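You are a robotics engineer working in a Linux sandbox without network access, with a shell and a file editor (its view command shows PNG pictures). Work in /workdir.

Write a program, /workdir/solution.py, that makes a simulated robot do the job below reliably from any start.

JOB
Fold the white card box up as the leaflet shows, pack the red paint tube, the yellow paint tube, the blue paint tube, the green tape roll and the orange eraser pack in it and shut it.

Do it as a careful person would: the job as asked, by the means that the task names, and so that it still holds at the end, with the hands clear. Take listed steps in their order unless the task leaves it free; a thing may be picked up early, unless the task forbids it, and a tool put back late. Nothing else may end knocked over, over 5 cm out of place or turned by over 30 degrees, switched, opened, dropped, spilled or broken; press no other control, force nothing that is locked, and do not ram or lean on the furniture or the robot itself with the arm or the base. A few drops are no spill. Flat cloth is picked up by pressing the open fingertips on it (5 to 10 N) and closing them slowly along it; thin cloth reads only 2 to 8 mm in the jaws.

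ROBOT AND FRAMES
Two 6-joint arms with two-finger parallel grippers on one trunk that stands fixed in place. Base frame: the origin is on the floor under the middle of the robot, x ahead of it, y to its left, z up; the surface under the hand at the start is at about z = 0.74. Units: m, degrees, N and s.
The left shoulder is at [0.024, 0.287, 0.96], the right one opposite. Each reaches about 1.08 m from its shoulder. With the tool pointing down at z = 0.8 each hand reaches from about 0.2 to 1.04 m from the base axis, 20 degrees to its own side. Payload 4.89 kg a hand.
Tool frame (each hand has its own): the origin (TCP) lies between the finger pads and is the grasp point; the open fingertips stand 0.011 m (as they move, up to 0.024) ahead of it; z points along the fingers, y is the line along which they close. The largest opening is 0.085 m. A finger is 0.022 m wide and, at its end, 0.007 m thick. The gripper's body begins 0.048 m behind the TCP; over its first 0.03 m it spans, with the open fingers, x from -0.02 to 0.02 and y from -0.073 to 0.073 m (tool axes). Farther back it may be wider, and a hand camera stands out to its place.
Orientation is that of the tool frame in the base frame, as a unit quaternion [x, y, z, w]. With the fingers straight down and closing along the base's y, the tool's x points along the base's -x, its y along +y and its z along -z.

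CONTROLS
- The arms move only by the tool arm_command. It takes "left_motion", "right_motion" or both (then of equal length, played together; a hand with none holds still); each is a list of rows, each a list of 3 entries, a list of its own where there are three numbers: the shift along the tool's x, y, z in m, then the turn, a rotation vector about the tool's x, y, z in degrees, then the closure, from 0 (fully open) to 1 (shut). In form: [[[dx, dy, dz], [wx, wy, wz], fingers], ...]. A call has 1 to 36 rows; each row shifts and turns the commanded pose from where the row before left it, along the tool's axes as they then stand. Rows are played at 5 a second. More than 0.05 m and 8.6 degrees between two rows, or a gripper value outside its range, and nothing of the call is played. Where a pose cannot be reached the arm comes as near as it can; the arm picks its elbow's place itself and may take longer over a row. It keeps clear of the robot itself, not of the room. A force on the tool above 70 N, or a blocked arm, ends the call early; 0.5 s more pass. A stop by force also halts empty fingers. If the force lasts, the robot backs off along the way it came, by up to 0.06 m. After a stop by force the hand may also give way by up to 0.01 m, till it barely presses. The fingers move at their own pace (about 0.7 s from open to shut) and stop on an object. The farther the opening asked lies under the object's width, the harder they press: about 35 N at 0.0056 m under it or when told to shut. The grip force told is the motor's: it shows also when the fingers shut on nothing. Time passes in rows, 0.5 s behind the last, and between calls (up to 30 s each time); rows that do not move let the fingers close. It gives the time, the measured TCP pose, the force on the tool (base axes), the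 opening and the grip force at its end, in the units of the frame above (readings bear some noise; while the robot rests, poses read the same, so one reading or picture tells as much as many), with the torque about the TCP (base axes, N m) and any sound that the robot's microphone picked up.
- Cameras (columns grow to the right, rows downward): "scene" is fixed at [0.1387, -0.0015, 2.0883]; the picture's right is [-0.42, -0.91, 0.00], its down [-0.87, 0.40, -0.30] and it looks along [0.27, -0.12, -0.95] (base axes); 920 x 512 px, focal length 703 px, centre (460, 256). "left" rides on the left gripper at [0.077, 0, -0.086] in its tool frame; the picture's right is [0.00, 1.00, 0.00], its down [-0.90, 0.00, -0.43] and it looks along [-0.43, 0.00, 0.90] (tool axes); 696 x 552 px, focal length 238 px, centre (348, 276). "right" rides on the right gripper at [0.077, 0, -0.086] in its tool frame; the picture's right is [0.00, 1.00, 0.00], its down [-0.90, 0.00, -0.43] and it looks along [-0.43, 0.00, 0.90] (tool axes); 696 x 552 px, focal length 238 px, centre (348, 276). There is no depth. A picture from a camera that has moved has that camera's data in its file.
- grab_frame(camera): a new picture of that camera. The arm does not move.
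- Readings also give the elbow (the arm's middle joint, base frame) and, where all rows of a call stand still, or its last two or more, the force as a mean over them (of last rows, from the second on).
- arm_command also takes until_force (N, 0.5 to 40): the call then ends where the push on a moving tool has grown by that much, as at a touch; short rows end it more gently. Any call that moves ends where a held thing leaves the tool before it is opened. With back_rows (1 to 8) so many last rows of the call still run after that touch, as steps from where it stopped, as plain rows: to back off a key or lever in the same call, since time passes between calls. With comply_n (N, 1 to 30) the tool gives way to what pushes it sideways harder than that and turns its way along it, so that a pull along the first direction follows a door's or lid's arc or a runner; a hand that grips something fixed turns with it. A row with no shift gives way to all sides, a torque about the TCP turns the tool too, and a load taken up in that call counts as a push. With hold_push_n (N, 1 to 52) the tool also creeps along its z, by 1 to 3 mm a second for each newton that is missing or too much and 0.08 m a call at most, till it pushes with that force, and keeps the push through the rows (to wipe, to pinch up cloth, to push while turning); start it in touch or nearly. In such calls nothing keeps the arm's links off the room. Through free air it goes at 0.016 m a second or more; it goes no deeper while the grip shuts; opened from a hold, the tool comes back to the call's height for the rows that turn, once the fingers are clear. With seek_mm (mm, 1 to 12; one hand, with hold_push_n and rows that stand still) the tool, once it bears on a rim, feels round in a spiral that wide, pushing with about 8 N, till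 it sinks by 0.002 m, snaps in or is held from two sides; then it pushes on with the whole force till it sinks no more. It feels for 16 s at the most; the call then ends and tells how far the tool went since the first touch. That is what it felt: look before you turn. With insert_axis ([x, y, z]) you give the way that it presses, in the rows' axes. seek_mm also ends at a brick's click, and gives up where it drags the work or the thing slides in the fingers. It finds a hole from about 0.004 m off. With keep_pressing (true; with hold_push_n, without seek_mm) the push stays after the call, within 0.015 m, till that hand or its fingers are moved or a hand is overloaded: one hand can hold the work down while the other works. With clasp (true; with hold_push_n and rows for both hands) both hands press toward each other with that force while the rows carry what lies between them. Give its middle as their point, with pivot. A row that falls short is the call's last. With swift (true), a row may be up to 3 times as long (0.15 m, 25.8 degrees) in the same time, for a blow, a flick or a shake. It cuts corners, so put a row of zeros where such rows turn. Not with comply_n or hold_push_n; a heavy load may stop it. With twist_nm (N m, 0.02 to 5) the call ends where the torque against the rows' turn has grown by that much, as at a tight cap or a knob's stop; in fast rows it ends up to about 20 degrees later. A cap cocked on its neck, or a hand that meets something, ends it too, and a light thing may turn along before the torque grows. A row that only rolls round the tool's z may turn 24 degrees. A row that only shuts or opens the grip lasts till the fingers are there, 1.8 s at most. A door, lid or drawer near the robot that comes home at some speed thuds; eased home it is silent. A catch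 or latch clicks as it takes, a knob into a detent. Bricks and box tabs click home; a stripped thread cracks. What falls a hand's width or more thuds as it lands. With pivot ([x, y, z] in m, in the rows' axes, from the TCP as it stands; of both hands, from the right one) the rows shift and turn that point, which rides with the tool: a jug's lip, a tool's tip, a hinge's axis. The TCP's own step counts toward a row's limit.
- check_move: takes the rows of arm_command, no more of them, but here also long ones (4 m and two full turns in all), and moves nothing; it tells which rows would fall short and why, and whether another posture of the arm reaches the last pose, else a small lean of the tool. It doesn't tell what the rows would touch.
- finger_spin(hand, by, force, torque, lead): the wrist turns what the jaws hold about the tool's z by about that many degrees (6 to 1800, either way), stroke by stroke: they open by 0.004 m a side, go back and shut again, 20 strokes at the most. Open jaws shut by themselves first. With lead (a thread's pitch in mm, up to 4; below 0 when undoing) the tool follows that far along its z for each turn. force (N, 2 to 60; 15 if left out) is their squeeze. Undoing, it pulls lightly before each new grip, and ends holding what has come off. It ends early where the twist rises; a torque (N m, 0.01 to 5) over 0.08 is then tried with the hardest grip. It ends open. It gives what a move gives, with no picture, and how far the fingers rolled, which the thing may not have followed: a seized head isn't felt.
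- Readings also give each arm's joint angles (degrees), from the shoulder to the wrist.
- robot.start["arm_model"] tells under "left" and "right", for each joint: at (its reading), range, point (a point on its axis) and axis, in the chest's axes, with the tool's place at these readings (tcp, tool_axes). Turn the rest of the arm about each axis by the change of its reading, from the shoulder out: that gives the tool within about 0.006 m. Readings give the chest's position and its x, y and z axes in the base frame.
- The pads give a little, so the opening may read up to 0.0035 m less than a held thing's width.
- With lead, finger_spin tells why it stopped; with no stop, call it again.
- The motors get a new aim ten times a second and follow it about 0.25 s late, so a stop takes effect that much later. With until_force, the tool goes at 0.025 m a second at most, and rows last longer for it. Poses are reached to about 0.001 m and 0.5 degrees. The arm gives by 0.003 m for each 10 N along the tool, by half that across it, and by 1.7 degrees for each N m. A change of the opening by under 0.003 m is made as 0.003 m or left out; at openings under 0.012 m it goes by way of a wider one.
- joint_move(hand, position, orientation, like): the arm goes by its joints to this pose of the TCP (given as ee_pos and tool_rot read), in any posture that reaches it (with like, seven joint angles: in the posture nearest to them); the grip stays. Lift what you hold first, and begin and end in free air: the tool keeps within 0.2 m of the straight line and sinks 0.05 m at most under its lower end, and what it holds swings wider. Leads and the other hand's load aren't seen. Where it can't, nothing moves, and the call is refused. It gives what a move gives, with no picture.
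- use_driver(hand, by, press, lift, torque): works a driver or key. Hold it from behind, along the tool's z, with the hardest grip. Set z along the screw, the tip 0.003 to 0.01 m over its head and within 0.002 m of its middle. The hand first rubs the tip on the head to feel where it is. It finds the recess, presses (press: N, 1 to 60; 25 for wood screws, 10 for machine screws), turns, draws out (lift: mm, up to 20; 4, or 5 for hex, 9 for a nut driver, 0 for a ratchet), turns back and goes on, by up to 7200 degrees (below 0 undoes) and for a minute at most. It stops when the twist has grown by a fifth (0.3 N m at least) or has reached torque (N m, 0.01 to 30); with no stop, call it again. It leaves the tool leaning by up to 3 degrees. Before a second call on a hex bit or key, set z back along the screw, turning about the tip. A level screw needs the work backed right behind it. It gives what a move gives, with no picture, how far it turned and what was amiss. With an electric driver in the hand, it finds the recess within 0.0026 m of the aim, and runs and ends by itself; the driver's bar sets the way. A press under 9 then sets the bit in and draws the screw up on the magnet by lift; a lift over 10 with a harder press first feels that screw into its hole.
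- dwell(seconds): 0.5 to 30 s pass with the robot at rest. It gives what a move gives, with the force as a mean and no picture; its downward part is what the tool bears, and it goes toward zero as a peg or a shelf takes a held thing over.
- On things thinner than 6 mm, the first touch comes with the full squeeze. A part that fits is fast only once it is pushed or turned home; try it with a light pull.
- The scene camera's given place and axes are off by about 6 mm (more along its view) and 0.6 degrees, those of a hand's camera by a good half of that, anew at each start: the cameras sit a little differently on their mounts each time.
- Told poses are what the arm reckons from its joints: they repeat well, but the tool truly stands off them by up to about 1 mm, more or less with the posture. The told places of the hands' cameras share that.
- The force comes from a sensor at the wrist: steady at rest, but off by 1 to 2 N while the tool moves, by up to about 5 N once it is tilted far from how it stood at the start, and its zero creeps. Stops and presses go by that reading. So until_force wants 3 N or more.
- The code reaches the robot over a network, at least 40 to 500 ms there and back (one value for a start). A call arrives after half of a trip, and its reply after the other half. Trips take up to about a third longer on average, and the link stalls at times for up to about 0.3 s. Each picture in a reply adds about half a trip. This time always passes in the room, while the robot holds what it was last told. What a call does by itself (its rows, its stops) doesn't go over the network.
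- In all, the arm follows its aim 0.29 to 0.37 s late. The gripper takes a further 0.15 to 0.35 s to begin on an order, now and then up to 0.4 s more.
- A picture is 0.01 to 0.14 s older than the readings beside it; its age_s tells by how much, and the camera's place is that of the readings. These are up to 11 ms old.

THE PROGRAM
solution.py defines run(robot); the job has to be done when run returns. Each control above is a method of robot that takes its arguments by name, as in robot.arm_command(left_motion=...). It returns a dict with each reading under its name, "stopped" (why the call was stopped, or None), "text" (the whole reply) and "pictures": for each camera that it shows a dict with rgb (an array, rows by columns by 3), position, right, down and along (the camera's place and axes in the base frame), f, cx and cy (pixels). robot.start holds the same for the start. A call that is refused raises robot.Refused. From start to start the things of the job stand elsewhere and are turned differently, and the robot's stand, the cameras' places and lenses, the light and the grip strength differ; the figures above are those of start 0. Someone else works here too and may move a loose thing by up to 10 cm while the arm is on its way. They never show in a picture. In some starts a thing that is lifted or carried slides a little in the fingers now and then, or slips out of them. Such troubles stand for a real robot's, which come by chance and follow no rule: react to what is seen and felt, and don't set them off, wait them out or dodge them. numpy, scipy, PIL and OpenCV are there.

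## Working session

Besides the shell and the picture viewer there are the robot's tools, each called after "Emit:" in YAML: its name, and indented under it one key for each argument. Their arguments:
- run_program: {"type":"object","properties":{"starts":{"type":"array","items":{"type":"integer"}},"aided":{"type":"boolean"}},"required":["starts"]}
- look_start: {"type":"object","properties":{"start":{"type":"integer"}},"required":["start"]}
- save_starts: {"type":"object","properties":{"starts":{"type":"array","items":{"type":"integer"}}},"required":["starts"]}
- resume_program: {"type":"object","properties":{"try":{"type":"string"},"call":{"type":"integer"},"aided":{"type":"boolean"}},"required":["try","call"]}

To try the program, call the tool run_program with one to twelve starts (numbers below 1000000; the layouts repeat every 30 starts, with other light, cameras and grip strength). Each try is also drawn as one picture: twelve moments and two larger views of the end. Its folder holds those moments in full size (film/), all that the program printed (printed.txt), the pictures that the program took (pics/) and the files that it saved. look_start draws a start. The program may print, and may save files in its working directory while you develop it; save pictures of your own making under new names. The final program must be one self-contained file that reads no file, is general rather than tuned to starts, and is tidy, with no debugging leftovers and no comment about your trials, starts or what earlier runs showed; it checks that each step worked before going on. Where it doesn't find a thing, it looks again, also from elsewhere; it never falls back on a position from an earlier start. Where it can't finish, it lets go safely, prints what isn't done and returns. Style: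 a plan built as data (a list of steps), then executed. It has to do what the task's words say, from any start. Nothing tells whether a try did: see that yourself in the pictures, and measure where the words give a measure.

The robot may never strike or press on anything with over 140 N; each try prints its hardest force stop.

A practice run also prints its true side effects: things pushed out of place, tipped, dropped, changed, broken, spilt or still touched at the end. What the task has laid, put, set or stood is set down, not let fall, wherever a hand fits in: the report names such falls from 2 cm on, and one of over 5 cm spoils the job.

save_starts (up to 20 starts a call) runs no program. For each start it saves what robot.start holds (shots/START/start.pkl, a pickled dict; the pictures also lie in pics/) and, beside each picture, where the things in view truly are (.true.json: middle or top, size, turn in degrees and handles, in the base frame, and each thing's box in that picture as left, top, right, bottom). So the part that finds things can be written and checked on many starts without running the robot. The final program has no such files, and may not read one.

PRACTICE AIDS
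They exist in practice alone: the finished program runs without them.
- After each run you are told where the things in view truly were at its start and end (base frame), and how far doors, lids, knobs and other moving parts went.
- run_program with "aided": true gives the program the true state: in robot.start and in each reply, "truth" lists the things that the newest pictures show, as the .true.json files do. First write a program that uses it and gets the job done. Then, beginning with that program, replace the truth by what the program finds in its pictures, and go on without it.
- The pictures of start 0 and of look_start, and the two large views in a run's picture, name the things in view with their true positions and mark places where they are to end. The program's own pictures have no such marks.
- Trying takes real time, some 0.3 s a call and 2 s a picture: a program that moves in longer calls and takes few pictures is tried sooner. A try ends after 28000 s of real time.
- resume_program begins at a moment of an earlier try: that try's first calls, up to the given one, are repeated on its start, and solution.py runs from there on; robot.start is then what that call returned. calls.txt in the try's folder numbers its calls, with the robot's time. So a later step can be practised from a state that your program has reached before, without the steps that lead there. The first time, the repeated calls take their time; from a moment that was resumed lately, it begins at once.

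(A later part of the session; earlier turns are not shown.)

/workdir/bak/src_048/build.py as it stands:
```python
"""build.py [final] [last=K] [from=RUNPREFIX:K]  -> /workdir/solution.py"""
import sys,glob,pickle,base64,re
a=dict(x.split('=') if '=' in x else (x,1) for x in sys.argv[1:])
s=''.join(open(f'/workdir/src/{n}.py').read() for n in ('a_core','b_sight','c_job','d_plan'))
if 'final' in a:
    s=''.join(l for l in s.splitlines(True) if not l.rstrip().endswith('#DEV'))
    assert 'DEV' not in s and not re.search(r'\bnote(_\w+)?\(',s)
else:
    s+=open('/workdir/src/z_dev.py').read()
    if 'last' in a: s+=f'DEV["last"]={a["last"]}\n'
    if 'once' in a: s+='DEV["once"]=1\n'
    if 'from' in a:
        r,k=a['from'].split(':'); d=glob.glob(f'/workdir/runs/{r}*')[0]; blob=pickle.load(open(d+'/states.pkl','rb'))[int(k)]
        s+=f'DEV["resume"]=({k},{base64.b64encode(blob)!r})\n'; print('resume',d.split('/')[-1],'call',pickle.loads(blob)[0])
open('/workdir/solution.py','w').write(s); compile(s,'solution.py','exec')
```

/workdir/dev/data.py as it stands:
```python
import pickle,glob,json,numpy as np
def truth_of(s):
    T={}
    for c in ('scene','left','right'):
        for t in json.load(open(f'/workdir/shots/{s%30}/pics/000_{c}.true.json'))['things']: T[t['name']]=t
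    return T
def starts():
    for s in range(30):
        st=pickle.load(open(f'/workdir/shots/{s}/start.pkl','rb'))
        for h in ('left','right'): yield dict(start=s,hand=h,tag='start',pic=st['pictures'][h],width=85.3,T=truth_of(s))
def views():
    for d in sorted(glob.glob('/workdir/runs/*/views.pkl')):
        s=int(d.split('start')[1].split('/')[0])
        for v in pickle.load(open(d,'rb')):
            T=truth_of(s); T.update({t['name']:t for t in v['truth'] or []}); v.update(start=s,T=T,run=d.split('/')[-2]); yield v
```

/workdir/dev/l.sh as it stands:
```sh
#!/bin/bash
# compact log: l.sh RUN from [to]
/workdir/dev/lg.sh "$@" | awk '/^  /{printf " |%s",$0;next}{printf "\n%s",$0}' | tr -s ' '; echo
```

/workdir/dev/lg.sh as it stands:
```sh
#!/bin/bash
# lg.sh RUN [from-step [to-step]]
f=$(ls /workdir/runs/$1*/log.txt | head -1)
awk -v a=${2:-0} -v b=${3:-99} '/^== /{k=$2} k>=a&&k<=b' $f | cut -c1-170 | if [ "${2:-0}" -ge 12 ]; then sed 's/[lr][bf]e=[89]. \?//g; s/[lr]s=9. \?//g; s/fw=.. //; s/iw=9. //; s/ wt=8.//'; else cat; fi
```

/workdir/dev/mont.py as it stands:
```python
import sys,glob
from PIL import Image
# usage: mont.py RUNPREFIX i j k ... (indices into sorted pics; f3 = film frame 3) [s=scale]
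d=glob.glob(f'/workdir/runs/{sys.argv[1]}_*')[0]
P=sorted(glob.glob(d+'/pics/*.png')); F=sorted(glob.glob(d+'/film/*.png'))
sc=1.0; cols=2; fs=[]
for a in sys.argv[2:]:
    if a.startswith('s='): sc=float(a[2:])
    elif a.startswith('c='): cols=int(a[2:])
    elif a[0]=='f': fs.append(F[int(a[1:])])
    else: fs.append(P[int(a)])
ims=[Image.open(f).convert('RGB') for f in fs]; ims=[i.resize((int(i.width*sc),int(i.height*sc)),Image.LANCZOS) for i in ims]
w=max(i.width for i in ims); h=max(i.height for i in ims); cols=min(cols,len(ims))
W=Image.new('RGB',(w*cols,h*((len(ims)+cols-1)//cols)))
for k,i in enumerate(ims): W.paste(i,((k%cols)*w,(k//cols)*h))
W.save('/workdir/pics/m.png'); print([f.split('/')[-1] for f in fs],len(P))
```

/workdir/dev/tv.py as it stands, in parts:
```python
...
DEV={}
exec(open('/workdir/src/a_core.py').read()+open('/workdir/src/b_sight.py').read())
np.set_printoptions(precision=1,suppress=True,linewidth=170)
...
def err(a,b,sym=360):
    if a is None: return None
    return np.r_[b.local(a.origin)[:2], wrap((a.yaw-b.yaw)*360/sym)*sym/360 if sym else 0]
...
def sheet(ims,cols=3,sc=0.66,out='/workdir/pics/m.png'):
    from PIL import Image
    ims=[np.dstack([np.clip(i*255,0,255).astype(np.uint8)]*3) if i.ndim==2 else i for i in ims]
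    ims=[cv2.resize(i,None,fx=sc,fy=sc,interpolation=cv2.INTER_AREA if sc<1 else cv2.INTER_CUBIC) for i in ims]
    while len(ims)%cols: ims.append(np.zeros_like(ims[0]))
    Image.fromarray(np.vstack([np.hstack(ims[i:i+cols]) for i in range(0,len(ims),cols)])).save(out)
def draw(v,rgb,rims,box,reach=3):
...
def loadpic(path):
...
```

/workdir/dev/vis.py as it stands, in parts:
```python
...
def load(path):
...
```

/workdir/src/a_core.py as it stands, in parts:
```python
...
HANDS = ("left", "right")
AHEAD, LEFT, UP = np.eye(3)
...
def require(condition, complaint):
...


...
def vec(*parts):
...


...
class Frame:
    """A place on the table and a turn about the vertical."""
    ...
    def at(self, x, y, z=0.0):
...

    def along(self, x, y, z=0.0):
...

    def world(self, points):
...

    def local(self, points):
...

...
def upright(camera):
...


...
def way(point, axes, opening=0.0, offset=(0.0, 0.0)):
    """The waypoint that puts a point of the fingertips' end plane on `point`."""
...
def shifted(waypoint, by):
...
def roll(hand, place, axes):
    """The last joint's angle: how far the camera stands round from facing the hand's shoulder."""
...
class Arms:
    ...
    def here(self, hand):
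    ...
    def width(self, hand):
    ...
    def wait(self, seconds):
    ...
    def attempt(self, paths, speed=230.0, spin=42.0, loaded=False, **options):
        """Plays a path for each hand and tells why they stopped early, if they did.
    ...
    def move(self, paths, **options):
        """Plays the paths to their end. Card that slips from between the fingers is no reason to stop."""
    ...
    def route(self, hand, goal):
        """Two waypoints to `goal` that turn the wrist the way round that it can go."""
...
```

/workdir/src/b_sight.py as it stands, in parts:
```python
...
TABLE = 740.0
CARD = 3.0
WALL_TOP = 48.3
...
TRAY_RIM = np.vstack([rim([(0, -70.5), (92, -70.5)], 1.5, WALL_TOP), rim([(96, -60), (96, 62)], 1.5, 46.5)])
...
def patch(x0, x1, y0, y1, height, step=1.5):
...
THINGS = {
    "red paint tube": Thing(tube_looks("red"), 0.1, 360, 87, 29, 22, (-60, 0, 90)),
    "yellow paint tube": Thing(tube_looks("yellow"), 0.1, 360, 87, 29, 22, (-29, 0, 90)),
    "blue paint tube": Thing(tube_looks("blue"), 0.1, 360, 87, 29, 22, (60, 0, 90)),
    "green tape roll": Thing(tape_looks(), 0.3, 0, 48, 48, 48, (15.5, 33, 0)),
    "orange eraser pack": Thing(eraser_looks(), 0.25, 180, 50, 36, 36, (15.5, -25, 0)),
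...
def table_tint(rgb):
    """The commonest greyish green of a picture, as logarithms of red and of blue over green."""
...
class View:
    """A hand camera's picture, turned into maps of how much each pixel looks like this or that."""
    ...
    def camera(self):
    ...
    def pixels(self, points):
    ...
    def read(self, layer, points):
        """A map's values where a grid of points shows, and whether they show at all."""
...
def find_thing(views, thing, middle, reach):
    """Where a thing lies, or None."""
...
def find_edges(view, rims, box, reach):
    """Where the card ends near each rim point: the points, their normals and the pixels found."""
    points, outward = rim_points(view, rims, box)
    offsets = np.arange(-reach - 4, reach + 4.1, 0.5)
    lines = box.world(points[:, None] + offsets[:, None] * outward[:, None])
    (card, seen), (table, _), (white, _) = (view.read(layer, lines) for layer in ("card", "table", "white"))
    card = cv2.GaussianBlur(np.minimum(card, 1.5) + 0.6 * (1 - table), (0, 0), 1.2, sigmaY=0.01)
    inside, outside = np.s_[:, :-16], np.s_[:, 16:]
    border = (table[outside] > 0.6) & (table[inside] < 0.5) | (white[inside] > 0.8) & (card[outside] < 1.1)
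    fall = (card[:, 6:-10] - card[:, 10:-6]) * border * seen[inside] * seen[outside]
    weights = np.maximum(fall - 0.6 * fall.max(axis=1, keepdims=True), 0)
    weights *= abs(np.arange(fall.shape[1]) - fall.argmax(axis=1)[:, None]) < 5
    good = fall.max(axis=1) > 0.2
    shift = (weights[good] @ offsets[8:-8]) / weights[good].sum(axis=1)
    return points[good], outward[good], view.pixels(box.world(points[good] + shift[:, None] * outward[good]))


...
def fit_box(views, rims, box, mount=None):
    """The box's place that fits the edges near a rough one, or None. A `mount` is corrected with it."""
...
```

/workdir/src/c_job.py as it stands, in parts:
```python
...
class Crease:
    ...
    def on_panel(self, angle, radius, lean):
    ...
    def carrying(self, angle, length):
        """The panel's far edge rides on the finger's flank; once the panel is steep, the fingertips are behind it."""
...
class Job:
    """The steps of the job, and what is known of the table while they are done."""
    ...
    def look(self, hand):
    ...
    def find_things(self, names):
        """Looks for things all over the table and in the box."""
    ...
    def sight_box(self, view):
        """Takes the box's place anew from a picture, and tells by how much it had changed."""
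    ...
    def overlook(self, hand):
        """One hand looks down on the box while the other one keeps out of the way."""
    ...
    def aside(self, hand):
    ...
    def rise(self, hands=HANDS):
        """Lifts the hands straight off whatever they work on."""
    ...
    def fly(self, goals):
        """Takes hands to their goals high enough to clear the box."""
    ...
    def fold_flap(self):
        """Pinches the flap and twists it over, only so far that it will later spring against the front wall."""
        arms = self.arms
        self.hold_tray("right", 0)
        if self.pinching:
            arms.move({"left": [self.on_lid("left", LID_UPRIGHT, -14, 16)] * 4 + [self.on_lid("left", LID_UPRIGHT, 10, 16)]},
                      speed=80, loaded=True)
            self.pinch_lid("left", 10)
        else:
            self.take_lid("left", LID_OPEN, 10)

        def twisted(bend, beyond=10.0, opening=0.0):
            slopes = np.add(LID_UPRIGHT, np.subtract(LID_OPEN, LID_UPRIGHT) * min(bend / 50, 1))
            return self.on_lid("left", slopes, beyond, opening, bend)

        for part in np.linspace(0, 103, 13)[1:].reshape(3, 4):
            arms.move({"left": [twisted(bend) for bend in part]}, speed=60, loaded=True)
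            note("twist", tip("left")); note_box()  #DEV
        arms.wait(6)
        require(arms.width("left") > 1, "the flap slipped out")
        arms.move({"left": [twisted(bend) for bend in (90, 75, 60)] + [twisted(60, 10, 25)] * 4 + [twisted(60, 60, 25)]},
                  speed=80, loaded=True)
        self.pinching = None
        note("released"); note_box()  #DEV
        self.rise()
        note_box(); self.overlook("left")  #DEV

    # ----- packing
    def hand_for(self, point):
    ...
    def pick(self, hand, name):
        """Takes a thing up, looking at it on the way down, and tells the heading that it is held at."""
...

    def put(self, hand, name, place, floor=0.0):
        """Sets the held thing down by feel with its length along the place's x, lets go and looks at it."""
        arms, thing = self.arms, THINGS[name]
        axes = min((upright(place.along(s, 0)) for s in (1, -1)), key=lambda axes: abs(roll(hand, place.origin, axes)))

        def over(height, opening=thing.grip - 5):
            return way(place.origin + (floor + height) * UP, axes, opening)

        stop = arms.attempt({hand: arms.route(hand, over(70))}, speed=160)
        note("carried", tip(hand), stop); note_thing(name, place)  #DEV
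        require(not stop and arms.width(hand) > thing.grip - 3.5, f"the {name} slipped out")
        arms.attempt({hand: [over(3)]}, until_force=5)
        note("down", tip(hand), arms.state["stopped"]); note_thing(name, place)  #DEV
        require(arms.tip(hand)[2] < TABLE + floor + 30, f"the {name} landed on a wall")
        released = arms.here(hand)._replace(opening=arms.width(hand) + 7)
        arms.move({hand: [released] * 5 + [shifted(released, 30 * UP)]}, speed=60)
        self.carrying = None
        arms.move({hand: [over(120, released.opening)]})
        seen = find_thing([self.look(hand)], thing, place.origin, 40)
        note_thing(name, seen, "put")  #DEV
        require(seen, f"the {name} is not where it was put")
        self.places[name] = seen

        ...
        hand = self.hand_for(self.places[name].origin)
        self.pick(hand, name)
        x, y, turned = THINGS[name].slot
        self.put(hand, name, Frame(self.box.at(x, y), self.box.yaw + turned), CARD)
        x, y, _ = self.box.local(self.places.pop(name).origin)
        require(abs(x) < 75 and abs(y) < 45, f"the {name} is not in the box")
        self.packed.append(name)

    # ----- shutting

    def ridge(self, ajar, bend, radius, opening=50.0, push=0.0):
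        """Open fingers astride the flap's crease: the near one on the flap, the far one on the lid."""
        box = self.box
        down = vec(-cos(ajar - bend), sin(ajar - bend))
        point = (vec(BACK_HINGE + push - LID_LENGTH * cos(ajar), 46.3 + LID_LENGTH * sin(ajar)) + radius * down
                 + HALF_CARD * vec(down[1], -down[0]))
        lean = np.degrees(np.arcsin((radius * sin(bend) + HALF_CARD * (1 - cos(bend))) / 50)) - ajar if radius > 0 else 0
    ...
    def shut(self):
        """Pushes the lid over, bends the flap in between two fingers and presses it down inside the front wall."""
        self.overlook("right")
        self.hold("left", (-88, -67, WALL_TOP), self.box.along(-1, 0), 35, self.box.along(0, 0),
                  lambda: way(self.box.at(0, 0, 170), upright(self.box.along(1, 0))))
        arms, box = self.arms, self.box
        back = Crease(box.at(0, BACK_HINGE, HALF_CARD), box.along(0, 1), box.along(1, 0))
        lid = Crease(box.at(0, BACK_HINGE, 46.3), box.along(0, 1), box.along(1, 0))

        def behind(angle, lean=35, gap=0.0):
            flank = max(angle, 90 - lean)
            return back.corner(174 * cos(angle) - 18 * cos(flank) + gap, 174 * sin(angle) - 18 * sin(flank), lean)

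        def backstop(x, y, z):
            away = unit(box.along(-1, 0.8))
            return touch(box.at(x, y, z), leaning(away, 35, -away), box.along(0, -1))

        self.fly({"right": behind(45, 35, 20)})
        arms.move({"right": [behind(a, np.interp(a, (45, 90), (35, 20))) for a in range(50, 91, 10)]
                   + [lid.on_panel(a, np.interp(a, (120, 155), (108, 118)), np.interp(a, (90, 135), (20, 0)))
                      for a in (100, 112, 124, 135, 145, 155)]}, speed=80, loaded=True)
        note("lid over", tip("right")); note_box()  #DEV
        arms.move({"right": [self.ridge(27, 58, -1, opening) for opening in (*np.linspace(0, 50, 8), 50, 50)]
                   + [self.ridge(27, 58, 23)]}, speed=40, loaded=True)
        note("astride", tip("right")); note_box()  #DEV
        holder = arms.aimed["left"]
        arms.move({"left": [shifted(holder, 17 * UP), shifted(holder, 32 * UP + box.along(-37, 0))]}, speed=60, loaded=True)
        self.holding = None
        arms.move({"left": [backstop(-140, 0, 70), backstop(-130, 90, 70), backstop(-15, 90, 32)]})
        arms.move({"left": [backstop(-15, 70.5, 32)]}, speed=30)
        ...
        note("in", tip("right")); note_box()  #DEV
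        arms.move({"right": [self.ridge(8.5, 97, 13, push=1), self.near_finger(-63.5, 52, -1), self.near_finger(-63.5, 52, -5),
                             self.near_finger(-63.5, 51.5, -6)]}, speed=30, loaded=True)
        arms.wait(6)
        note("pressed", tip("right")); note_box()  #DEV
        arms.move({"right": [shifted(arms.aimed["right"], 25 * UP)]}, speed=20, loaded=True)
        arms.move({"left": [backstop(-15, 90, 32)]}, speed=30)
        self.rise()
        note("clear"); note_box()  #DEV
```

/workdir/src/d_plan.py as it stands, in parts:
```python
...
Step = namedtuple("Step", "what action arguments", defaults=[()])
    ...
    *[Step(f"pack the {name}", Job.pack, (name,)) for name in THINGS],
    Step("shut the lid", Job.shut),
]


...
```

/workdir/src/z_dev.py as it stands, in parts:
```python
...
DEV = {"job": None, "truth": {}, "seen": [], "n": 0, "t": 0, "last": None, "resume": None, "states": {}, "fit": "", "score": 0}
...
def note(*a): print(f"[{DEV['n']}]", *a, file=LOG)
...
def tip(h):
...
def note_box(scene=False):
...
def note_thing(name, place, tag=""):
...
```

View /workdir/pics/m.png

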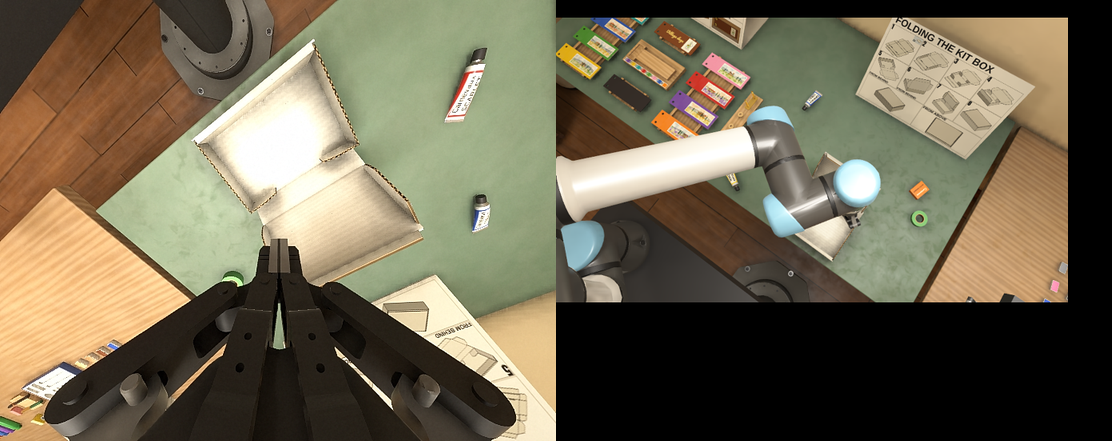

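```bash
cd /workdir
python3 - <<'E'
p='/workdir/src/c_job.py'; s=open(p).read()
s=s.replace('''        for part in np.linspace(0, 103, 13)[1:].reshape(3, 4):
            arms.move({"left": [twisted(bend) for bend in part]}, speed=60, loaded=True)
            note("twist", tip("left")); note_box()  #DEV
        arms.wait(6)
''','''        arms.move({"left": [twisted(bend) for bend in np.linspace(0, 103, 13)]}, speed=60, loaded=True)
        arms.wait(6)
        note("twist", tip("left")); note_box()  #DEV
''')
s=s.replace('''        self.rise()
        note_box(); self.overlook("left")  #DEV
''','''        self.rise()
''')
a=s.index("    def put(self"); b=s.index("    # ----- shutting")
s=s[:a]+'''    def bearing(self, hand, name, place, height):
        """The hand holds a thing this high over a place, with its length along the place's x."""
        axes = min((upright(place.along(s, 0)) for s in (1, -1)), key=lambda axes: abs(roll(hand, place.origin, axes)))
        return way(place.origin + height * UP, axes, THINGS[name].grip - 5)

    def carry(self, hand, name, place):
        stop = self.arms.attempt({hand: self.arms.route(hand, self.bearing(hand, name, place, 72))}, speed=160)
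        note("carried", tip(hand), stop); note_thing(name, place)  #DEV
        require(not stop and self.arms.width(hand) > THINGS[name].grip - 3.5, f"the {name} slipped out")

    def put(self, hand, name, place, floor=0.0):
        """Sets the held thing down by feel, lets go and looks at it."""
        arms = self.arms
        self.carry(hand, name, place)
        arms.attempt({hand: [self.bearing(hand, name, place, floor + 3)]}, until_force=5)
        note("down", tip(hand), arms.state["stopped"]); note_thing(name, place)  #DEV
        require(arms.tip(hand)[2] < TABLE + floor + 30, f"the {name} landed on a wall")
        released = arms.here(hand)._replace(opening=arms.width(hand) + 7)
        arms.move({hand: [released] * 5 + [shifted(released, 30 * UP)]}, speed=60)
        self.carrying = None
        arms.move({hand: [shifted(released, 115 * UP)]})
        seen = find_thing([self.look(hand)], THINGS[name], place.origin, 40)
        note_thing(name, seen, "put")  #DEV
        require(seen, f"the {name} is not where it was put")
        self.places[name] = seen

    def pack(self, name):
        """Brings a thing into the box from the side, clear of the raised lid."""
        x, y, turned = THINGS[name].slot
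        if name not in self.places:
            self.find_things(key for key in THINGS if key not in self.packed)
        hand = self.hand_for(self.places[name].origin)
        self.pick(hand, name)
        beside = self.box.local(self.places[name].origin)[0]
        for across in [np.clip(beside, -180, 180)] * bool(abs(beside) > 100) + [x]:
            self.carry(hand, name, Frame(self.box.at(across, 0), self.box.yaw + turned))
        self.sight_box(self.look(hand))
        self.put(hand, name, Frame(self.box.at(x, y), self.box.yaw + turned), CARD)
        x, y, _ = self.box.local(self.places.pop(name).origin)
        require(abs(x) < 75 and abs(y) < 45, f"the {name} is not in the box")
        self.packed.append(name)

'''+s[b:]
a=s.index("        def behind(angle"); b=s.index("        def backstop(")
s=s[:a]+s[b:]
a=s.index('        self.fly({"right": behind(45'); b=s.index('        note("lid over"')
s=s[:a]+'''        self.fly({"right": back.carrying(48, 195)})
        arms.move({"right": [back.carrying(a, np.interp(a, (55, 90), (172, 160))) for a in range(50, 91, 10)]
                   + [lid.on_panel(a, np.interp(a, (100, 155), (98, 118)), np.interp(a, (90, 135), (20, 0)))
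                      for a in (100, 112, 124, 135, 145, 155)]}, speed=80, loaded=True)
'''+s[b:]
s=s.replace('''lambda: way(self.box.at(0, 0, 170), upright(self.box.along(1, 0))))''','''lambda: way(self.box.at(40, 0, 200), upright(self.box.along(1, 0))))''')
s=s.replace('''        note("clear"); note_box()  #DEV
''','''        note("clear"); note_box()  #DEV
        self.check_shut()

    def check_shut(self):
        """From the side, the table has to show just over the lid's far edge, and none of the things."""
        self.fly({"left": self.aside("left"), "right": way(self.box.at(75, -30, 125), upright(self.box.along(1, 0)))})
        self.arms.wait(5)
        view = self.look("right")
        over = self.box.world(patch(57, 66, -55, -20, -97)[:, ::-1])[None]
        top = self.box.world(patch(-75, 45, -45, 45, WALL_TOP))[None]
        table, seen = view.read("table", over)
        colours = sum(np.prod(view.read(colour, top), axis=0).mean() for colour in ("red", "green", "blue", "orange"))
        note("shut", seen.mean(), table[seen].mean(), colours); note_box()  #DEV
        require(seen.any() and table[seen].mean() > 0.7 and colours < 0.03, "the lid has sprung open")
''')
s=s.replace('''        """Pushes the lid over, bends the flap in between two fingers and presses it down inside the front wall."""
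''','''        """Pushes the lid over, bends the flap in between two fingers and presses it down inside the front wall."""
''')
s+='''
    def stand_clear(self):
        self.fly({hand: self.aside(hand) for hand in HANDS})
'''
open(p,'w').write(s)
p='/workdir/src/d_plan.py'; s=open(p).read()
s=s.replace('''    Step("shut the lid", Job.shut),
''','''    Step("shut the lid", Job.shut),
    Step("take the hands away", Job.stand_clear),
''')
open(p,'w').write(s)
E
python3 src/build.py once from=052:16
```

```text
resume 052_start8 call 177
```

Emit:
resume_program:
  try: "052_start8"
  call: 177
  aided: true

```text
start 8: the program ran to its end; ended at 534 s after 86 calls; force stops 0; side effects: none; picture: runs/054_start8/film.png
truly, at the start (base frame, m): white card box middle [0.532, -0.016, 0.741], turned -93.0 degrees; red paint tube middle [0.536, 0.268, 0.75], turned 150.0 degrees; white card box inside top [0.533, -0.016, 0.743], turned -93.0 degrees; yellow paint tube middle [0.399, 0.303, 0.75], turned -117.0 degrees; blue paint tube middle [0.766, 0.25, 0.75], turned 175.0 degrees; green tape roll middle [0.626, -0.249, 0.749], turned -163.0 degrees; orange eraser pack middle [0.704, -0.205, 0.749], turned 163.0 degrees; brass post bar middle [0.642, 0.412, 0.778], turned -90.0 degrees; leather washer middle [0.585, 0.412, 0.758], turned 90.0 degrees; white card box right lid wing middle [0.707, -0.134, 0.741], turned to 0.0 degrees (shut 90.0, open 0.0); white card box right back ear middle [0.617, -0.14, 0.741], turned to 0.0 degrees (shut 90.0, open 0.0); leather washer middle [0.535, 0.412, 0.758], turned 90.0 degrees; fittings board middle [0.545, 0.412, 0.749], turned -90.0 degrees; white card box left back ear middle [0.629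, 0.098, 0.741], turned to 0.0 degrees (shut 90.0, open 0.0); brass thumb nut middle [0.485, 0.412, 0.754], turned 90.0 degrees; white card box left side middle [0.538, 0.103, 0.741], turned to 0.0 degrees (shut 90.0, open 0.0)
truly, at the end (base frame, m): white card box middle [0.44, 0.0, 0.741], turned -90.0 degrees; red paint tube middle [0.445, 0.067, 0.753], turned -180.0 degrees; white card box inside top [0.442, 0.0, 0.743], turned -90.0 degrees; yellow paint tube middle [0.445, 0.03, 0.753], turned -179.0 degrees; blue paint tube middle [0.445, -0.061, 0.753], turned -180.0 degrees; green tape roll middle [0.706, -0.293, 0.749], turned -162.0 degrees; orange eraser pack middle [0.704, -0.205, 0.749], turned 163.0 degrees; white card box right lid wing middle [0.557, -0.091, 0.841], turned to 96.6 degrees (shut 90.0, open 0.0); white card box lid flap middle [0.593, -0.001, 0.902], turned to 58.9 degrees (shut 90.0, open 0.0); brass thumb nut middle [0.435, 0.412, 0.754], turned 90.0 degrees; brass thumb nut middle [0.485, 0.412, 0.754], turned 90.0 degrees; leather washer middle [0.535, 0.412, 0.758], turned 90.0 degrees; white card box lid middle [0.571, -0.001, 0.83], turned to 14.9 degrees (shut 90.0, open 0.0); fittings board middle [0.545, 0.412, 0.749], turned -90.0 degrees; leather washer middle [0.585, 0.412, 0.758], turned 90.0 degrees; white card box right back ear middle [0.504, -0.071, 0.764], turned to 93.8 degrees (shut 90.0, open 0.0)
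truly, parts that move: white card box right lid wing turns from 90 (shut) to 0 (open) degrees: 0 at the start, 0 to 96.6 on the way, 96.6 at the end; white card box right back ear turns from 90 (shut) to 0 (open) degrees: 0 at the start, 0 to 93.8 on the way, 93.8 at the end; white card box left back ear turns from 90 (shut) to 0 (open) degrees: 0 at the start, 0 to 94.4 on the way, 94.4 at the end; white card box left side turns from 90 (shut) to 0 (open) degrees: 0 at the start, 0 to 90.7 on the way, 90.7 at the end; white card box lid flap turns from 90 (shut) to 0 (open) degrees: 0.2 at the start, 0.2 to 101.6 on the way, 58.9 at the end; white card box lid turns from 90 (shut) to 0 (open) degrees: 24.8 at the start, 14.9 to 24.8 on the way, 14.9 at the end; white card box left lid wing turns from 90 (shut) to 0 (open) degrees: 96.4 at the start, 96.4 to 96.4 on the way, 96.4 at the end; white card box right side turns from 90 (shut) to 0 (open) degrees: 90.4 at the start, 90.4 to 90.4 on the way, 90.4 at the end
pack the green tape roll: the green tape roll is not where it was
Not done: pack the green tape roll; pack the orange eraser pack; shut the lid; take the hands away
```

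```bash
cd /workdir && dev/l.sh 054 17 17; dev/l.sh 054 18 21 | grep -E "sight|put|FAIL|!!"; dev/l.sh 054 22;  python3 dev/mont.py 054 -1 f11 s=0.8
```

```text
== 17 pack the red paint tube @call 188 t=422 | red 120 (534.6 269.5 150.0) 0.51 true (-1.9 0.6 0.0) z0 tilt0 | red 58 (534.6 269.5 150.0) 0.52 true (-1.9 0.6 0.0) z0 tilt0
[198] gripped l tip(-268.6 92.9 1.4) e(-0.0 0.1 0.0) F(0.4 0.0 0.5) w22.7 18.4 | red (534.6 269.5 150.0) 0.52 true (-1.9 0.6 0.0) z0 tilt0
[199] lifted l tip(-268.5 92.2 66.4) e(0.1 -0.6 0.0) F(-0.3 -0.0 -1.6) w22.7 None | red (534.6 269.5 150.0) 0.52 true (-1.1 1.1 0.0) z65 tilt0
[200] carried l tip(-180.1 -0.3 71.3) e(0.1 -0.4 -0.9) F(-0.8 0.2 -1.5) w22.7 None | red (440.9 181.2 359.6) 0.52 true (1.1 -0.1 -179.6) z70 tilt1
[201] carried l tip(-59.4 0.6 72.9) e(0.5 0.6 0.7) F(-0.8 -0.1 -0.7) w22.7 None | red (440.1 61.2 359.6) 0.52 true (1.9 -0.1 -179.6) z71 tilt0
[203] sight n69/69 eig13 bare0.00 bloat0.39 rms0.57 | true (1.1 -3.9 -0.4) bw=46 llw=96 l=15
[204] carried l tip(-60.0 0.6 72.2) e(-0.1 0.7 0.0) F(-0.2 -0.2 -1.0) w22.7 None | red (443.4 61.1 360.4) 0.52 true (1.6 -0.1 -179.4) z71 tilt0
[205] down l tip(-60.5 -0.5 6.5) e(-0.4 -0.6 0.3) F(-0.5 0.0 -0.6) w22.7 None | red (443.4 61.1 360.4) 0.52 true (0.6 0.9 -179.4) z5 tilt1 | red put (445.4 62.1 182.0) 0.33 true (0.4 0.1 -2.0) z3 tilt0
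[225] sight n76/78 eig14 bare0.00 bloat0.13 rms0.36 | true (1.2 -2.5 -0.0) bw=46 llw=96 l=15
[227] down l tip(-29.1 -0.6 6.3) e(-0.2 -0.7 0.1) F(-0.2 -0.3 0.0) w22.4 None | yel (442.5 30.2 360.0) 0.51 true (1.5 0.8 -179.0) z5 tilt0 | yel put (449.5 30.2 180.0) 0.19 true (4.5 0.2 1.0) z3 tilt0
[247] sight n60/70 eig12 bare0.00 bloat0.76 rms0.41 | true (-1.0 -2.6 0.3) bw=46 l=15 rlw=97
[249] down l tip(59.8 0.1 7.0) e(-0.3 0.1 0.8) F(-0.1 0.1 -0.7) w22.4 None | blu (442.3 -61.0 359.7) 0.46 true (1.7 -0.0 -178.7) z5 tilt0 | blu put (446.3 -61.0 182.0) 0.35 true (1.3 -0.0 -2.0) z3 tilt0
[261] FAILED the green tape roll is not where it was

['309_right.png', '11_534s.png'] 14
```

```bash
cd /workdir && ls runs/054*/pics/*.png | xargs -n1 basename | tr '\n' ' '; cat > /tmp/v1.py <<'E'
from tv import *
P=sorted(glob.glob('/workdir/runs/054*/pics/*.png'))
ims=[]
for i in (4,):
    pic=loadpic(P[i]); v=View(pic,22,table_tint(pic['rgb']),np.zeros(6)); b=Frame(vec(440,0,740),-90.3)
    f=fit_box([v],TRAY_RIM,b); print(P[i][-14:],err(f,b),DEV['fit'])
    ims.append(draw(v,pic['rgb'],TRAY_RIM,f)[40:330,100:696])
sheet(ims,1,1.8)
E
cd dev; PYTHONPATH=/workdir/dev:$PYTHONPATH python3 /tmp/v1.py
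```

```text
236_left.png 239_left.png 248_left.png 254_left.png 259_left.png 263_left.png 271_left.png 277_left.png 283_left.png 286_left.png 294_left.png 301_left.png 306_right.png 309_right.png s/259_left.png None n0/0 eig0 bare0.00 bloat0.00 rms0.00Traceback (most recent call last):
  File "/tmp/v1.py", line 7, in <module>
    ims.append(draw(v,pic['rgb'],TRAY_RIM,f)[40:330,100:696])
               ~~~~^^^^^^^^^^^^^^^^^^^^^^^^^
  File "/workdir/dev/tv.py", line 19, in draw
    for p in v.pixels(box.world(rim_points(v,rims,box)[0])): cv2.circle(im,tuple(np.int32(np.clip(p,-99,999)+.5)),1,(255,0,0),-1)
                      ^^^^^^^^^
AttributeError: 'NoneType' object has no attribute 'world'
```

View /workdir/pics/m.png

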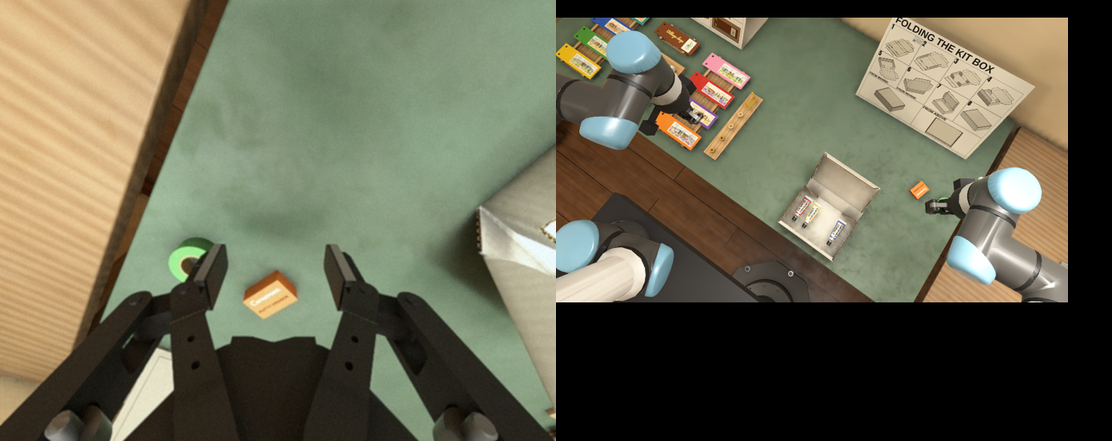

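```bash
cd /workdir && sed -i 's/for i in (4,)/for i in (2,)/' /tmp/v1.py; cd dev; PYTHONPATH=/workdir/dev:$PYTHONPATH python3 /tmp/v1.py; python3 - <<'E'
import json,glob,collections
c=collections.Counter(); top={}
for f in glob.glob('/workdir/shots/*/pics/000_*.true.json'):
    for t in json.load(open(f))['things']:
        if not t['name'].startswith('white card'):
            c[t['name']]+=1; top[t['name']]=max(top.get(t['name'],0),(t.get('foot_top_z') or [0,0])[1])
print([(k,top[k]) for k in c])
E
```

```text
s/248_left.png [-3.2 -0.1 -0.1] n69/70 eig13 bare0.00 bloat-1.82 rms0.41
[('red paint tube', 0.76), ('yellow paint tube', 0.759), ('blue paint tube', 0.759), ('green tape roll', 0.758), ('orange eraser pack', 0.758), ('brass post bar', 0.807), ('leather washer', 0.761), ('fittings board', 0.759), ('brass thumb nut', 0.761), ('red journal section', 0.758), ('pink journal section', 0.758), ('drying rest', 0.754), ('leaflet', 1.005), ('purple journal section', 0.758), ('orange journal section', 0.758)]
```

View /workdir/pics/m.png

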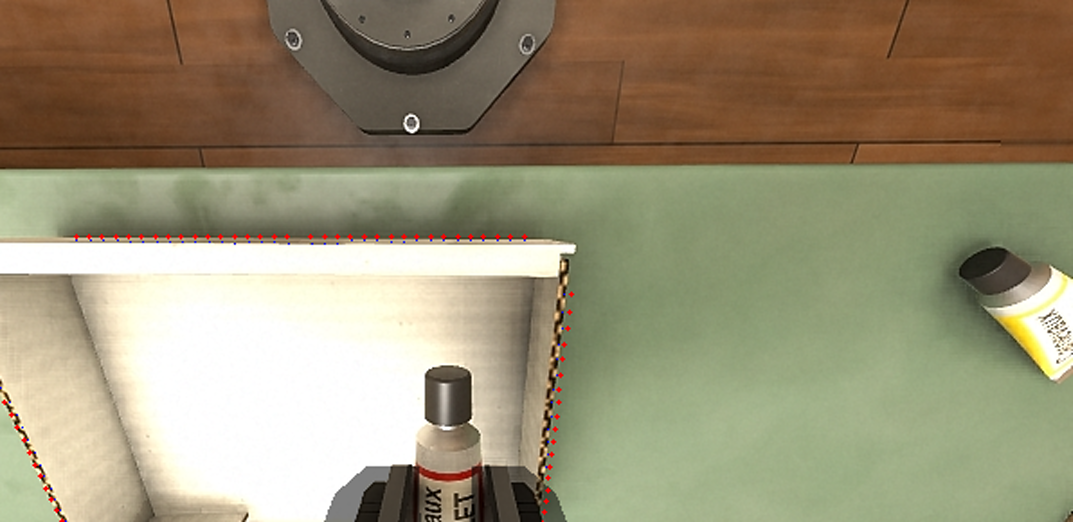

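```bash
cd /workdir && cat > /tmp/v2.py <<'E'
from tv import *
P=sorted(glob.glob('/workdir/runs/054*/pics/*right.png'))+sorted(glob.glob('/workdir/runs/052*/pics/224_right.png'))+['/workdir/shots/8/pics/000_right.png']
for p in P:
    pic=loadpic(p); v=View(pic,60,table_tint(pic['rgb']),np.zeros(6))
    rgb=pic['rgb'].astype(float); wood=((rgb[...,0]>150)&(rgb[...,0]>1.25*rgb[...,2])&(rgb[...,1]>0.68*rgb[...,0])).astype(np.float32); v.layers['wood']=cv2.blur(wood,(3,3))
    out=[]
    for h in (0,40,80):
        g=np.array([[(x,y,740+h) for y in np.arange(-280,-520,-1.)] for x in (560,600,640)])
        w,s=v.read('wood',g); out.append([int(-280-np.argmax(r>0.5)) for r in w*s])
    print(np.round(v.camera()[0]),out)
E
cd dev; PYTHONPATH=/workdir/dev:$PYTHONPATH python3 /tmp/v2.py
```

```text
[ 559. -288.  963.] [[-376, -376, -376], [-361, -361, -361], [-345, -345, -345]]
[ 560. -292.  900.] [[-375, -375, -375], [-355, -355, -354], [-334, -334, -299]]
[ 403. -168. 1051.] [[-375, -375, -375], [-348, -348, -354], [-322, -322, -362]]
[ 618. -231. 1091.] [[-378, -378, -379], [-362, -362, -362], [-345, -345, -345]]
```

```bash
cd /workdir
sed -i 's/Frame(self.box.at(across, 0), self.box.yaw + turned))/Frame(self.box.at(across, 20 * (across == x)), self.box.yaw + turned))/' src/c_job.py
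python3 - <<'E'
p='/workdir/src/c_job.py'; s=open(p).read()
s=s.replace('''        for across in [np.clip(beside, -180, 180)] * bool(abs(beside) > 100) + [x]:
            self.carry(hand, name, Frame(self.box.at(across, 20 * (across == x)), self.box.yaw + turned))
''','''        if abs(beside) > 100:
            self.carry(hand, name, Frame(self.box.at(np.clip(beside, -180, 180), 0), self.box.yaw + turned))
        self.carry(hand, name, Frame(self.box.at(x, 22), self.box.yaw + turned))
''')
open(p,'w').write(s)
E
python3 src/build.py from=054:20
```

```text
resume 054_start8 call 253
```

Emit:
resume_program:
  try: "054_start8"
  call: 253
  aided: true

```text
start 8: the program ran to its end; ended at 658 s after 89 calls; force stops 0; side effects: none; picture: runs/055_start8/film.png
truly, at the start (base frame, m): white card box middle [0.532, -0.016, 0.741], turned -93.0 degrees; red paint tube middle [0.536, 0.268, 0.75], turned 150.0 degrees; white card box inside top [0.533, -0.016, 0.743], turned -93.0 degrees; yellow paint tube middle [0.399, 0.303, 0.75], turned -117.0 degrees; blue paint tube middle [0.766, 0.25, 0.75], turned 175.0 degrees; green tape roll middle [0.626, -0.249, 0.749], turned -163.0 degrees; orange eraser pack middle [0.704, -0.205, 0.749], turned 163.0 degrees; brass post bar middle [0.642, 0.412, 0.778], turned -90.0 degrees; leather washer middle [0.585, 0.412, 0.758], turned 90.0 degrees; white card box right lid wing middle [0.707, -0.134, 0.741], turned to 0.0 degrees (shut 90.0, open 0.0); white card box right back ear middle [0.617, -0.14, 0.741], turned to 0.0 degrees (shut 90.0, open 0.0); leather washer middle [0.535, 0.412, 0.758], turned 90.0 degrees; fittings board middle [0.545, 0.412, 0.749], turned -90.0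 degrees; white card box left back ear middle [0.629, 0.098, 0.741], turned to 0.0 degrees (shut 90.0, open 0.0); brass thumb nut middle [0.485, 0.412, 0.754], turned 90.0 degrees; white card box left side middle [0.538, 0.103, 0.741], turned to 0.0 degrees (shut 90.0, open 0.0)
truly, at the end (base frame, m): white card box middle [0.443, -0.001, 0.741], turned -90.0 degrees; red paint tube middle [0.448, 0.066, 0.753], turned -180.0 degrees; white card box inside top [0.445, -0.001, 0.743], turned -90.0 degrees; yellow paint tube middle [0.448, 0.029, 0.753], turned -179.0 degrees; blue paint tube middle [0.773, 0.247, 0.75], turned -178.0 degrees; green tape roll middle [0.464, -0.017, 0.752], turned 24.0 degrees; orange eraser pack middle [0.704, -0.205, 0.749], turned 163.0 degrees; white card box lid flap middle [0.599, -0.002, 0.901], turned to 58.8 degrees (shut 90.0, open 0.0); white card box right lid wing middle [0.562, -0.092, 0.84], turned to 96.6 degrees (shut 90.0, open 0.0); white card box lid middle [0.576, -0.002, 0.829], turned to 14.6 degrees (shut 90.0, open 0.0); white card box left lid wing middle [0.563, 0.089, 0.84], turned to 96.4 degrees (shut 90.0, open 0.0); white card box wall top middle [0.377, -0.001, 0.787], turned to 84.3 degrees (shut 90.0, open 0.0); white card box right back ear middle [0.507, -0.072, 0.764], turned to 93.8 degrees (shut 90.0, open 0.0); white card box inner wall middle [0.381, -0.001, 0.765], turned to 94.7 degrees (shut 90.0, open 0.0); white card box right side middle [0.443, -0.097, 0.764], turned to 90.4 degrees (shut 90.0, open 0.0); white card box back wall middle [0.528, -0.001, 0.758], turned to 45.5 degrees (shut 90.0, open 0.0)
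truly, parts that move: white card box right lid wing turns from 90 (shut) to 0 (open) degrees: 0 at the start, 0 to 96.6 on the way, 96.6 at the end; white card box right back ear turns from 90 (shut) to 0 (open) degrees: 0 at the start, 0 to 93.8 on the way, 93.8 at the end; white card box left back ear turns from 90 (shut) to 0 (open) degrees: 0 at the start, 0 to 94.4 on the way, 94.3 at the end; white card box left side turns from 90 (shut) to 0 (open) degrees: 0 at the start, 0 to 90.7 on the way, 90.7 at the end; white card box lid flap turns from 90 (shut) to 0 (open) degrees: 0.2 at the start, 0.2 to 101.6 on the way, 58.8 at the end; white card box lid turns from 90 (shut) to 0 (open) degrees: 24.8 at the start, 14.6 to 24.8 on the way, 14.6 at the end; white card box left lid wing turns from 90 (shut) to 0 (open) degrees: 96.4 at the start, 96.4 to 96.4 on the way, 96.4 at the end; white card box right side turns from 90 (shut) to 0 (open) degrees: 90.4 at the start, 90.4 to 90.4 on the way, 90.4 at the end
pack the green tape roll: the green tape roll is not where it was
pack the green tape roll: the box is not where it was
pack the green tape roll: the box is not where it was
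pack the green tape roll: the box is not where it was
Not done: pack the green tape roll; pack the orange eraser pack; shut the lid; take the hands away
```

```bash
cd /workdir && dev/l.sh 055 18 21 | grep -E "sight|put|FAIL|!!"; dev/l.sh 055 22;  python3 dev/mont.py 055 -1 f11 s=0.8
```

```text
[261] FAILED the green tape roll is not where it was
[266] sight n64/80 eig12 bare0.00 bloat-0.23 rms0.29 | true (0.2 -0.5 0.1) bw=46 llw=96 l=15 lf=59 rlw=97 | gre (704.6 -293.5 0.0) 0.91 true (1.4 0.5 0.0) z0 tilt0 | ora (701.6 -206.5 164.0) 0.65 true (-1.9 -2.1 -1.0) z0 tilt0 | gre 120 (705.6 -293.5 0.0) 0.95 true (0.4 0.5 0.0) z0 tilt0 | gre 58 (705.6 -293.5 0.0) 0.92 true (0.4 0.5 0.0) z0 tilt0
[286] sight n19/43 eig0 bare0.00 bloat0.00 rms0.17
[286] FAILED the box is not where it was
[287] !! stopped in row 2 (right hand): the force on the tool changed by as much as was asked; the commanded pose now lies on the row's line, as far along as t 
[293] sight n64/80 eig13 bare0.00 bloat0.60 rms0.28 | true (-0.6 -1.5 0.1) bw=46 llw=96 l=15 lf=59 rlw=97 | gre (463.6 -15.5 0.0) 0.74 true (-1.6 0.5 0.0) z3 tilt0 | ora (701.6 -206.5 162.0) 0.65 true (-1.8 -2.2 1.0) z0 tilt0 | gre 120 (461.6 -14.5 0.0) 0.97 true (0.4 -0.5 0.0) z3 tilt0 | gre 58 (461.6 -15.5 0.0) 0.93 true (0.4 0.5 0.0) z3 tilt0
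[312] sight n26/62 eig1 bare0.00 bloat-0.40 rms0.67
[312] FAILED the box is not where it was
[313] !! stopped in row 2 (right hand): the force on the tool changed by as much as was asked; the commanded pose now lies on the row's line, as far along as t 
[319] sight n64/80 eig13 bare0.00 bloat-0.01 rms0.24 | true (0.0 -0.8 -0.9) bw=46 llw=96 l=15 lf=59 rlw=97 | gre (464.6 -16.5 0.0) 0.39 true (-0.6 0.5 0.0) z3 tilt0 | ora (701.6 -206.5 162.0) 0.66 true (-1.8 -2.2 1.0) z0 tilt0 | gre 120 (462.6 -15.5 0.0) 0.97 true (1.4 -0.5 0.0) z3 tilt0 | gre 58 (463.6 -15.5 0.0) 0.93 true (0.4 -0.5 0.0) z3 tilt0
[338] sight n32/66 eig2 bare0.03 bloat0.11 rms0.76
[338] FAILED the box is not where it was
[339] !! stopped in row 2 (right hand): the force on the tool changed by as much as was asked; the commanded pose now lies on the row's line, as far along as t 

['391_right.png', '11_658s.png'] 21
```

View /workdir/pics/m.png

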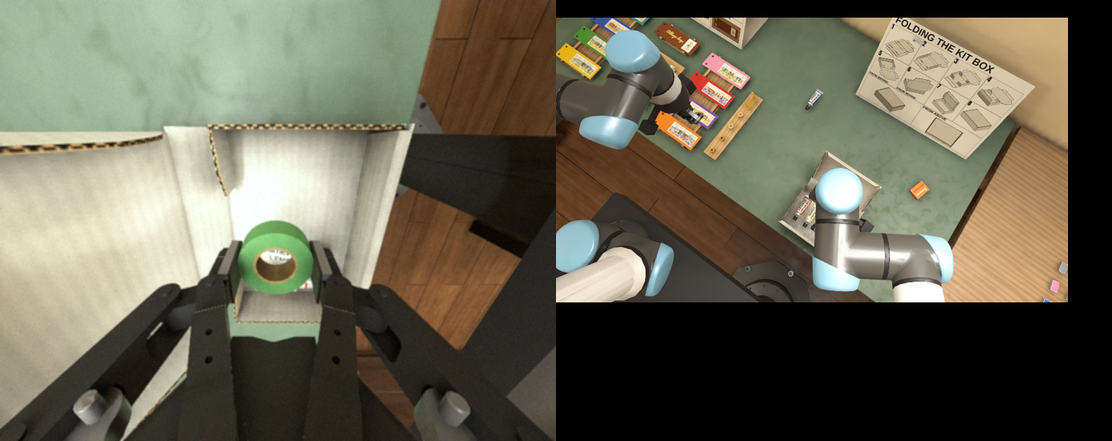

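```bash
cd /workdir
cat > /tmp/v3.py <<'E'
from tv import *
P=sorted(glob.glob('/workdir/runs/055*/pics/*right.png'))
print([p[-13:-10] for p in P])
pic=loadpic(P[-1]); v=View(pic,48,table_tint(loadpic('/workdir/runs/054_start8/pics/306_right.png')['rgb']),np.zeros(6)); b=Frame(vec(443,-1,740),-90)
for x in (70,20,-30):
    L=b.world([(x,y,48.3) for y in np.arange(-62,-82,-2.)])[None]
    for k in ('card','table','white','dark','ground'): print(x,k,v.read(k,L)[0][0])
    px=np.int32(v.pixels(L)[0]); print(pic['rgb'][px[::3,1],px[::3,0]].tolist())
E
cd dev; PYTHONPATH=/workdir/dev:$PYTHONPATH python3 /tmp/v3.py
```

```text
['307', '310', '321', '325', '328', '336', '349', '353', '356', '364', '376', '381', '384', '391']
70 card [0.7 0.6 0.1 0.1 0.1 0.1 0.1 0.1 0.1 0.1]
70 table [0. 0. 0. 0. 0. 0. 0. 0. 0. 0.]
70 white [0.2 0.  0.  0.  0.  0.  0.  0.  0.  0. ]
70 dark [0.  0.1 1.  1.  1.  1.  1.  1.  1.  1. ]
70 ground [1. 1. 0. 0. 0. 0. 0. 0. 0. 0.]
[[219, 216, 193], [38, 38, 33], [44, 42, 37], [40, 42, 36]]
20 card [0.7 0.6 0.3 0.3 0.3 0.3 0.3 0.2 0.2 0.2]
20 table [0. 0. 0. 0. 0. 0. 0. 0. 0. 0.]
20 white [0.3 0.1 0.  0.  0.  0.  0.  0.  0.  0. ]
20 dark [0.  0.1 1.  1.  1.  1.  1.  1.  1.  1. ]
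20 ground [1. 1. 0. 0. 0. 0. 0. 0. 0. 0.]
[[224, 221, 198], [110, 77, 50], [108, 76, 50], [103, 73, 47]]
-30 card [0.8 0.6 0.3 0.3 0.3 0.3 0.3 0.3 0.3 0.2]
-30 table [0. 0. 0. 0. 0. 0. 0. 0. 0. 0.]
-30 white [0.5 0.  0.  0.  0.  0.  0.  0.  0.  0. ]
-30 dark [0.  0.1 1.  1.  1.  1.  1.  1.  1.  1. ]
-30 ground [1. 1. 0. 0. 0. 0. 0. 0. 0. 0.]
[[227, 223, 199], [117, 80, 50], [123, 84, 50], [113, 78, 46]]
```

```bash
cd /workdir && python3 - <<'E'
p='/workdir/src/b_sight.py'; s=open(p).read()
s=s.replace('''    (card, seen), (table, _), (white, _) = (view.read(layer, lines) for layer in ("card", "table", "white"))
''','''    (card, seen), (table, _), (white, _), (dark, _) = (view.read(layer, lines) for layer in ("card", "table", "white", "dark"))
''')
s=s.replace('''    border = (table[outside] > 0.6) & (table[inside] < 0.5) | (white[inside] > 0.8) & (card[outside] < 1.1)
''','''    border = ((table[inside] < 0.5) & ((table[outside] > 0.6) | (dark[inside] < 0.35) & (dark[outside] > 0.8))
              | (white[inside] > 0.8) & (card[outside] < 1.1))
''')
open(p,'w').write(s)
E
cat > /tmp/v3.py <<'E'
from tv import *
import pickle
d=pickle.loads(pickle.load(open('/workdir/runs/055_start8/states.pkl','rb'))[20])[1]; print(d['mounts'])
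for n,bx in (('336',440),('364',441),('391',443)):
    pic=loadpic(f'/workdir/runs/055_start8/pics/{n}_right.png'); v=View(pic,48,d['tints']['right'],d['mounts']['right']); b=Frame(vec(bx,0,740),-90)
    f=fit_box([v],TRAY_RIM,b); print(err(f,b),DEV['fit'])
sheet([draw(v,pic['rgb'],TRAY_RIM,f or b)[130:440,200:600]],1,2)
E
cd dev; PYTHONPATH=/workdir/dev:$PYTHONPATH python3 /tmp/v3.py
```

```text
{'left': array([ 0.2,  0.2, -0.6, -1.4,  2.6, -2. ]), 'right': array([ 0.3, -0.2,  0.2,  1.5,  2.2, -7.1])}
[ 0.6  1.2 -0.9] n63/62 eig6 bare0.00 bloat0.09 rms0.32
[ 0.7 -0.2 -1.1] n63/62 eig6 bare0.00 bloat0.05 rms0.31
[ 1.5  1.1 -0.8] n63/62 eig6 bare0.00 bloat0.14 rms0.23
```

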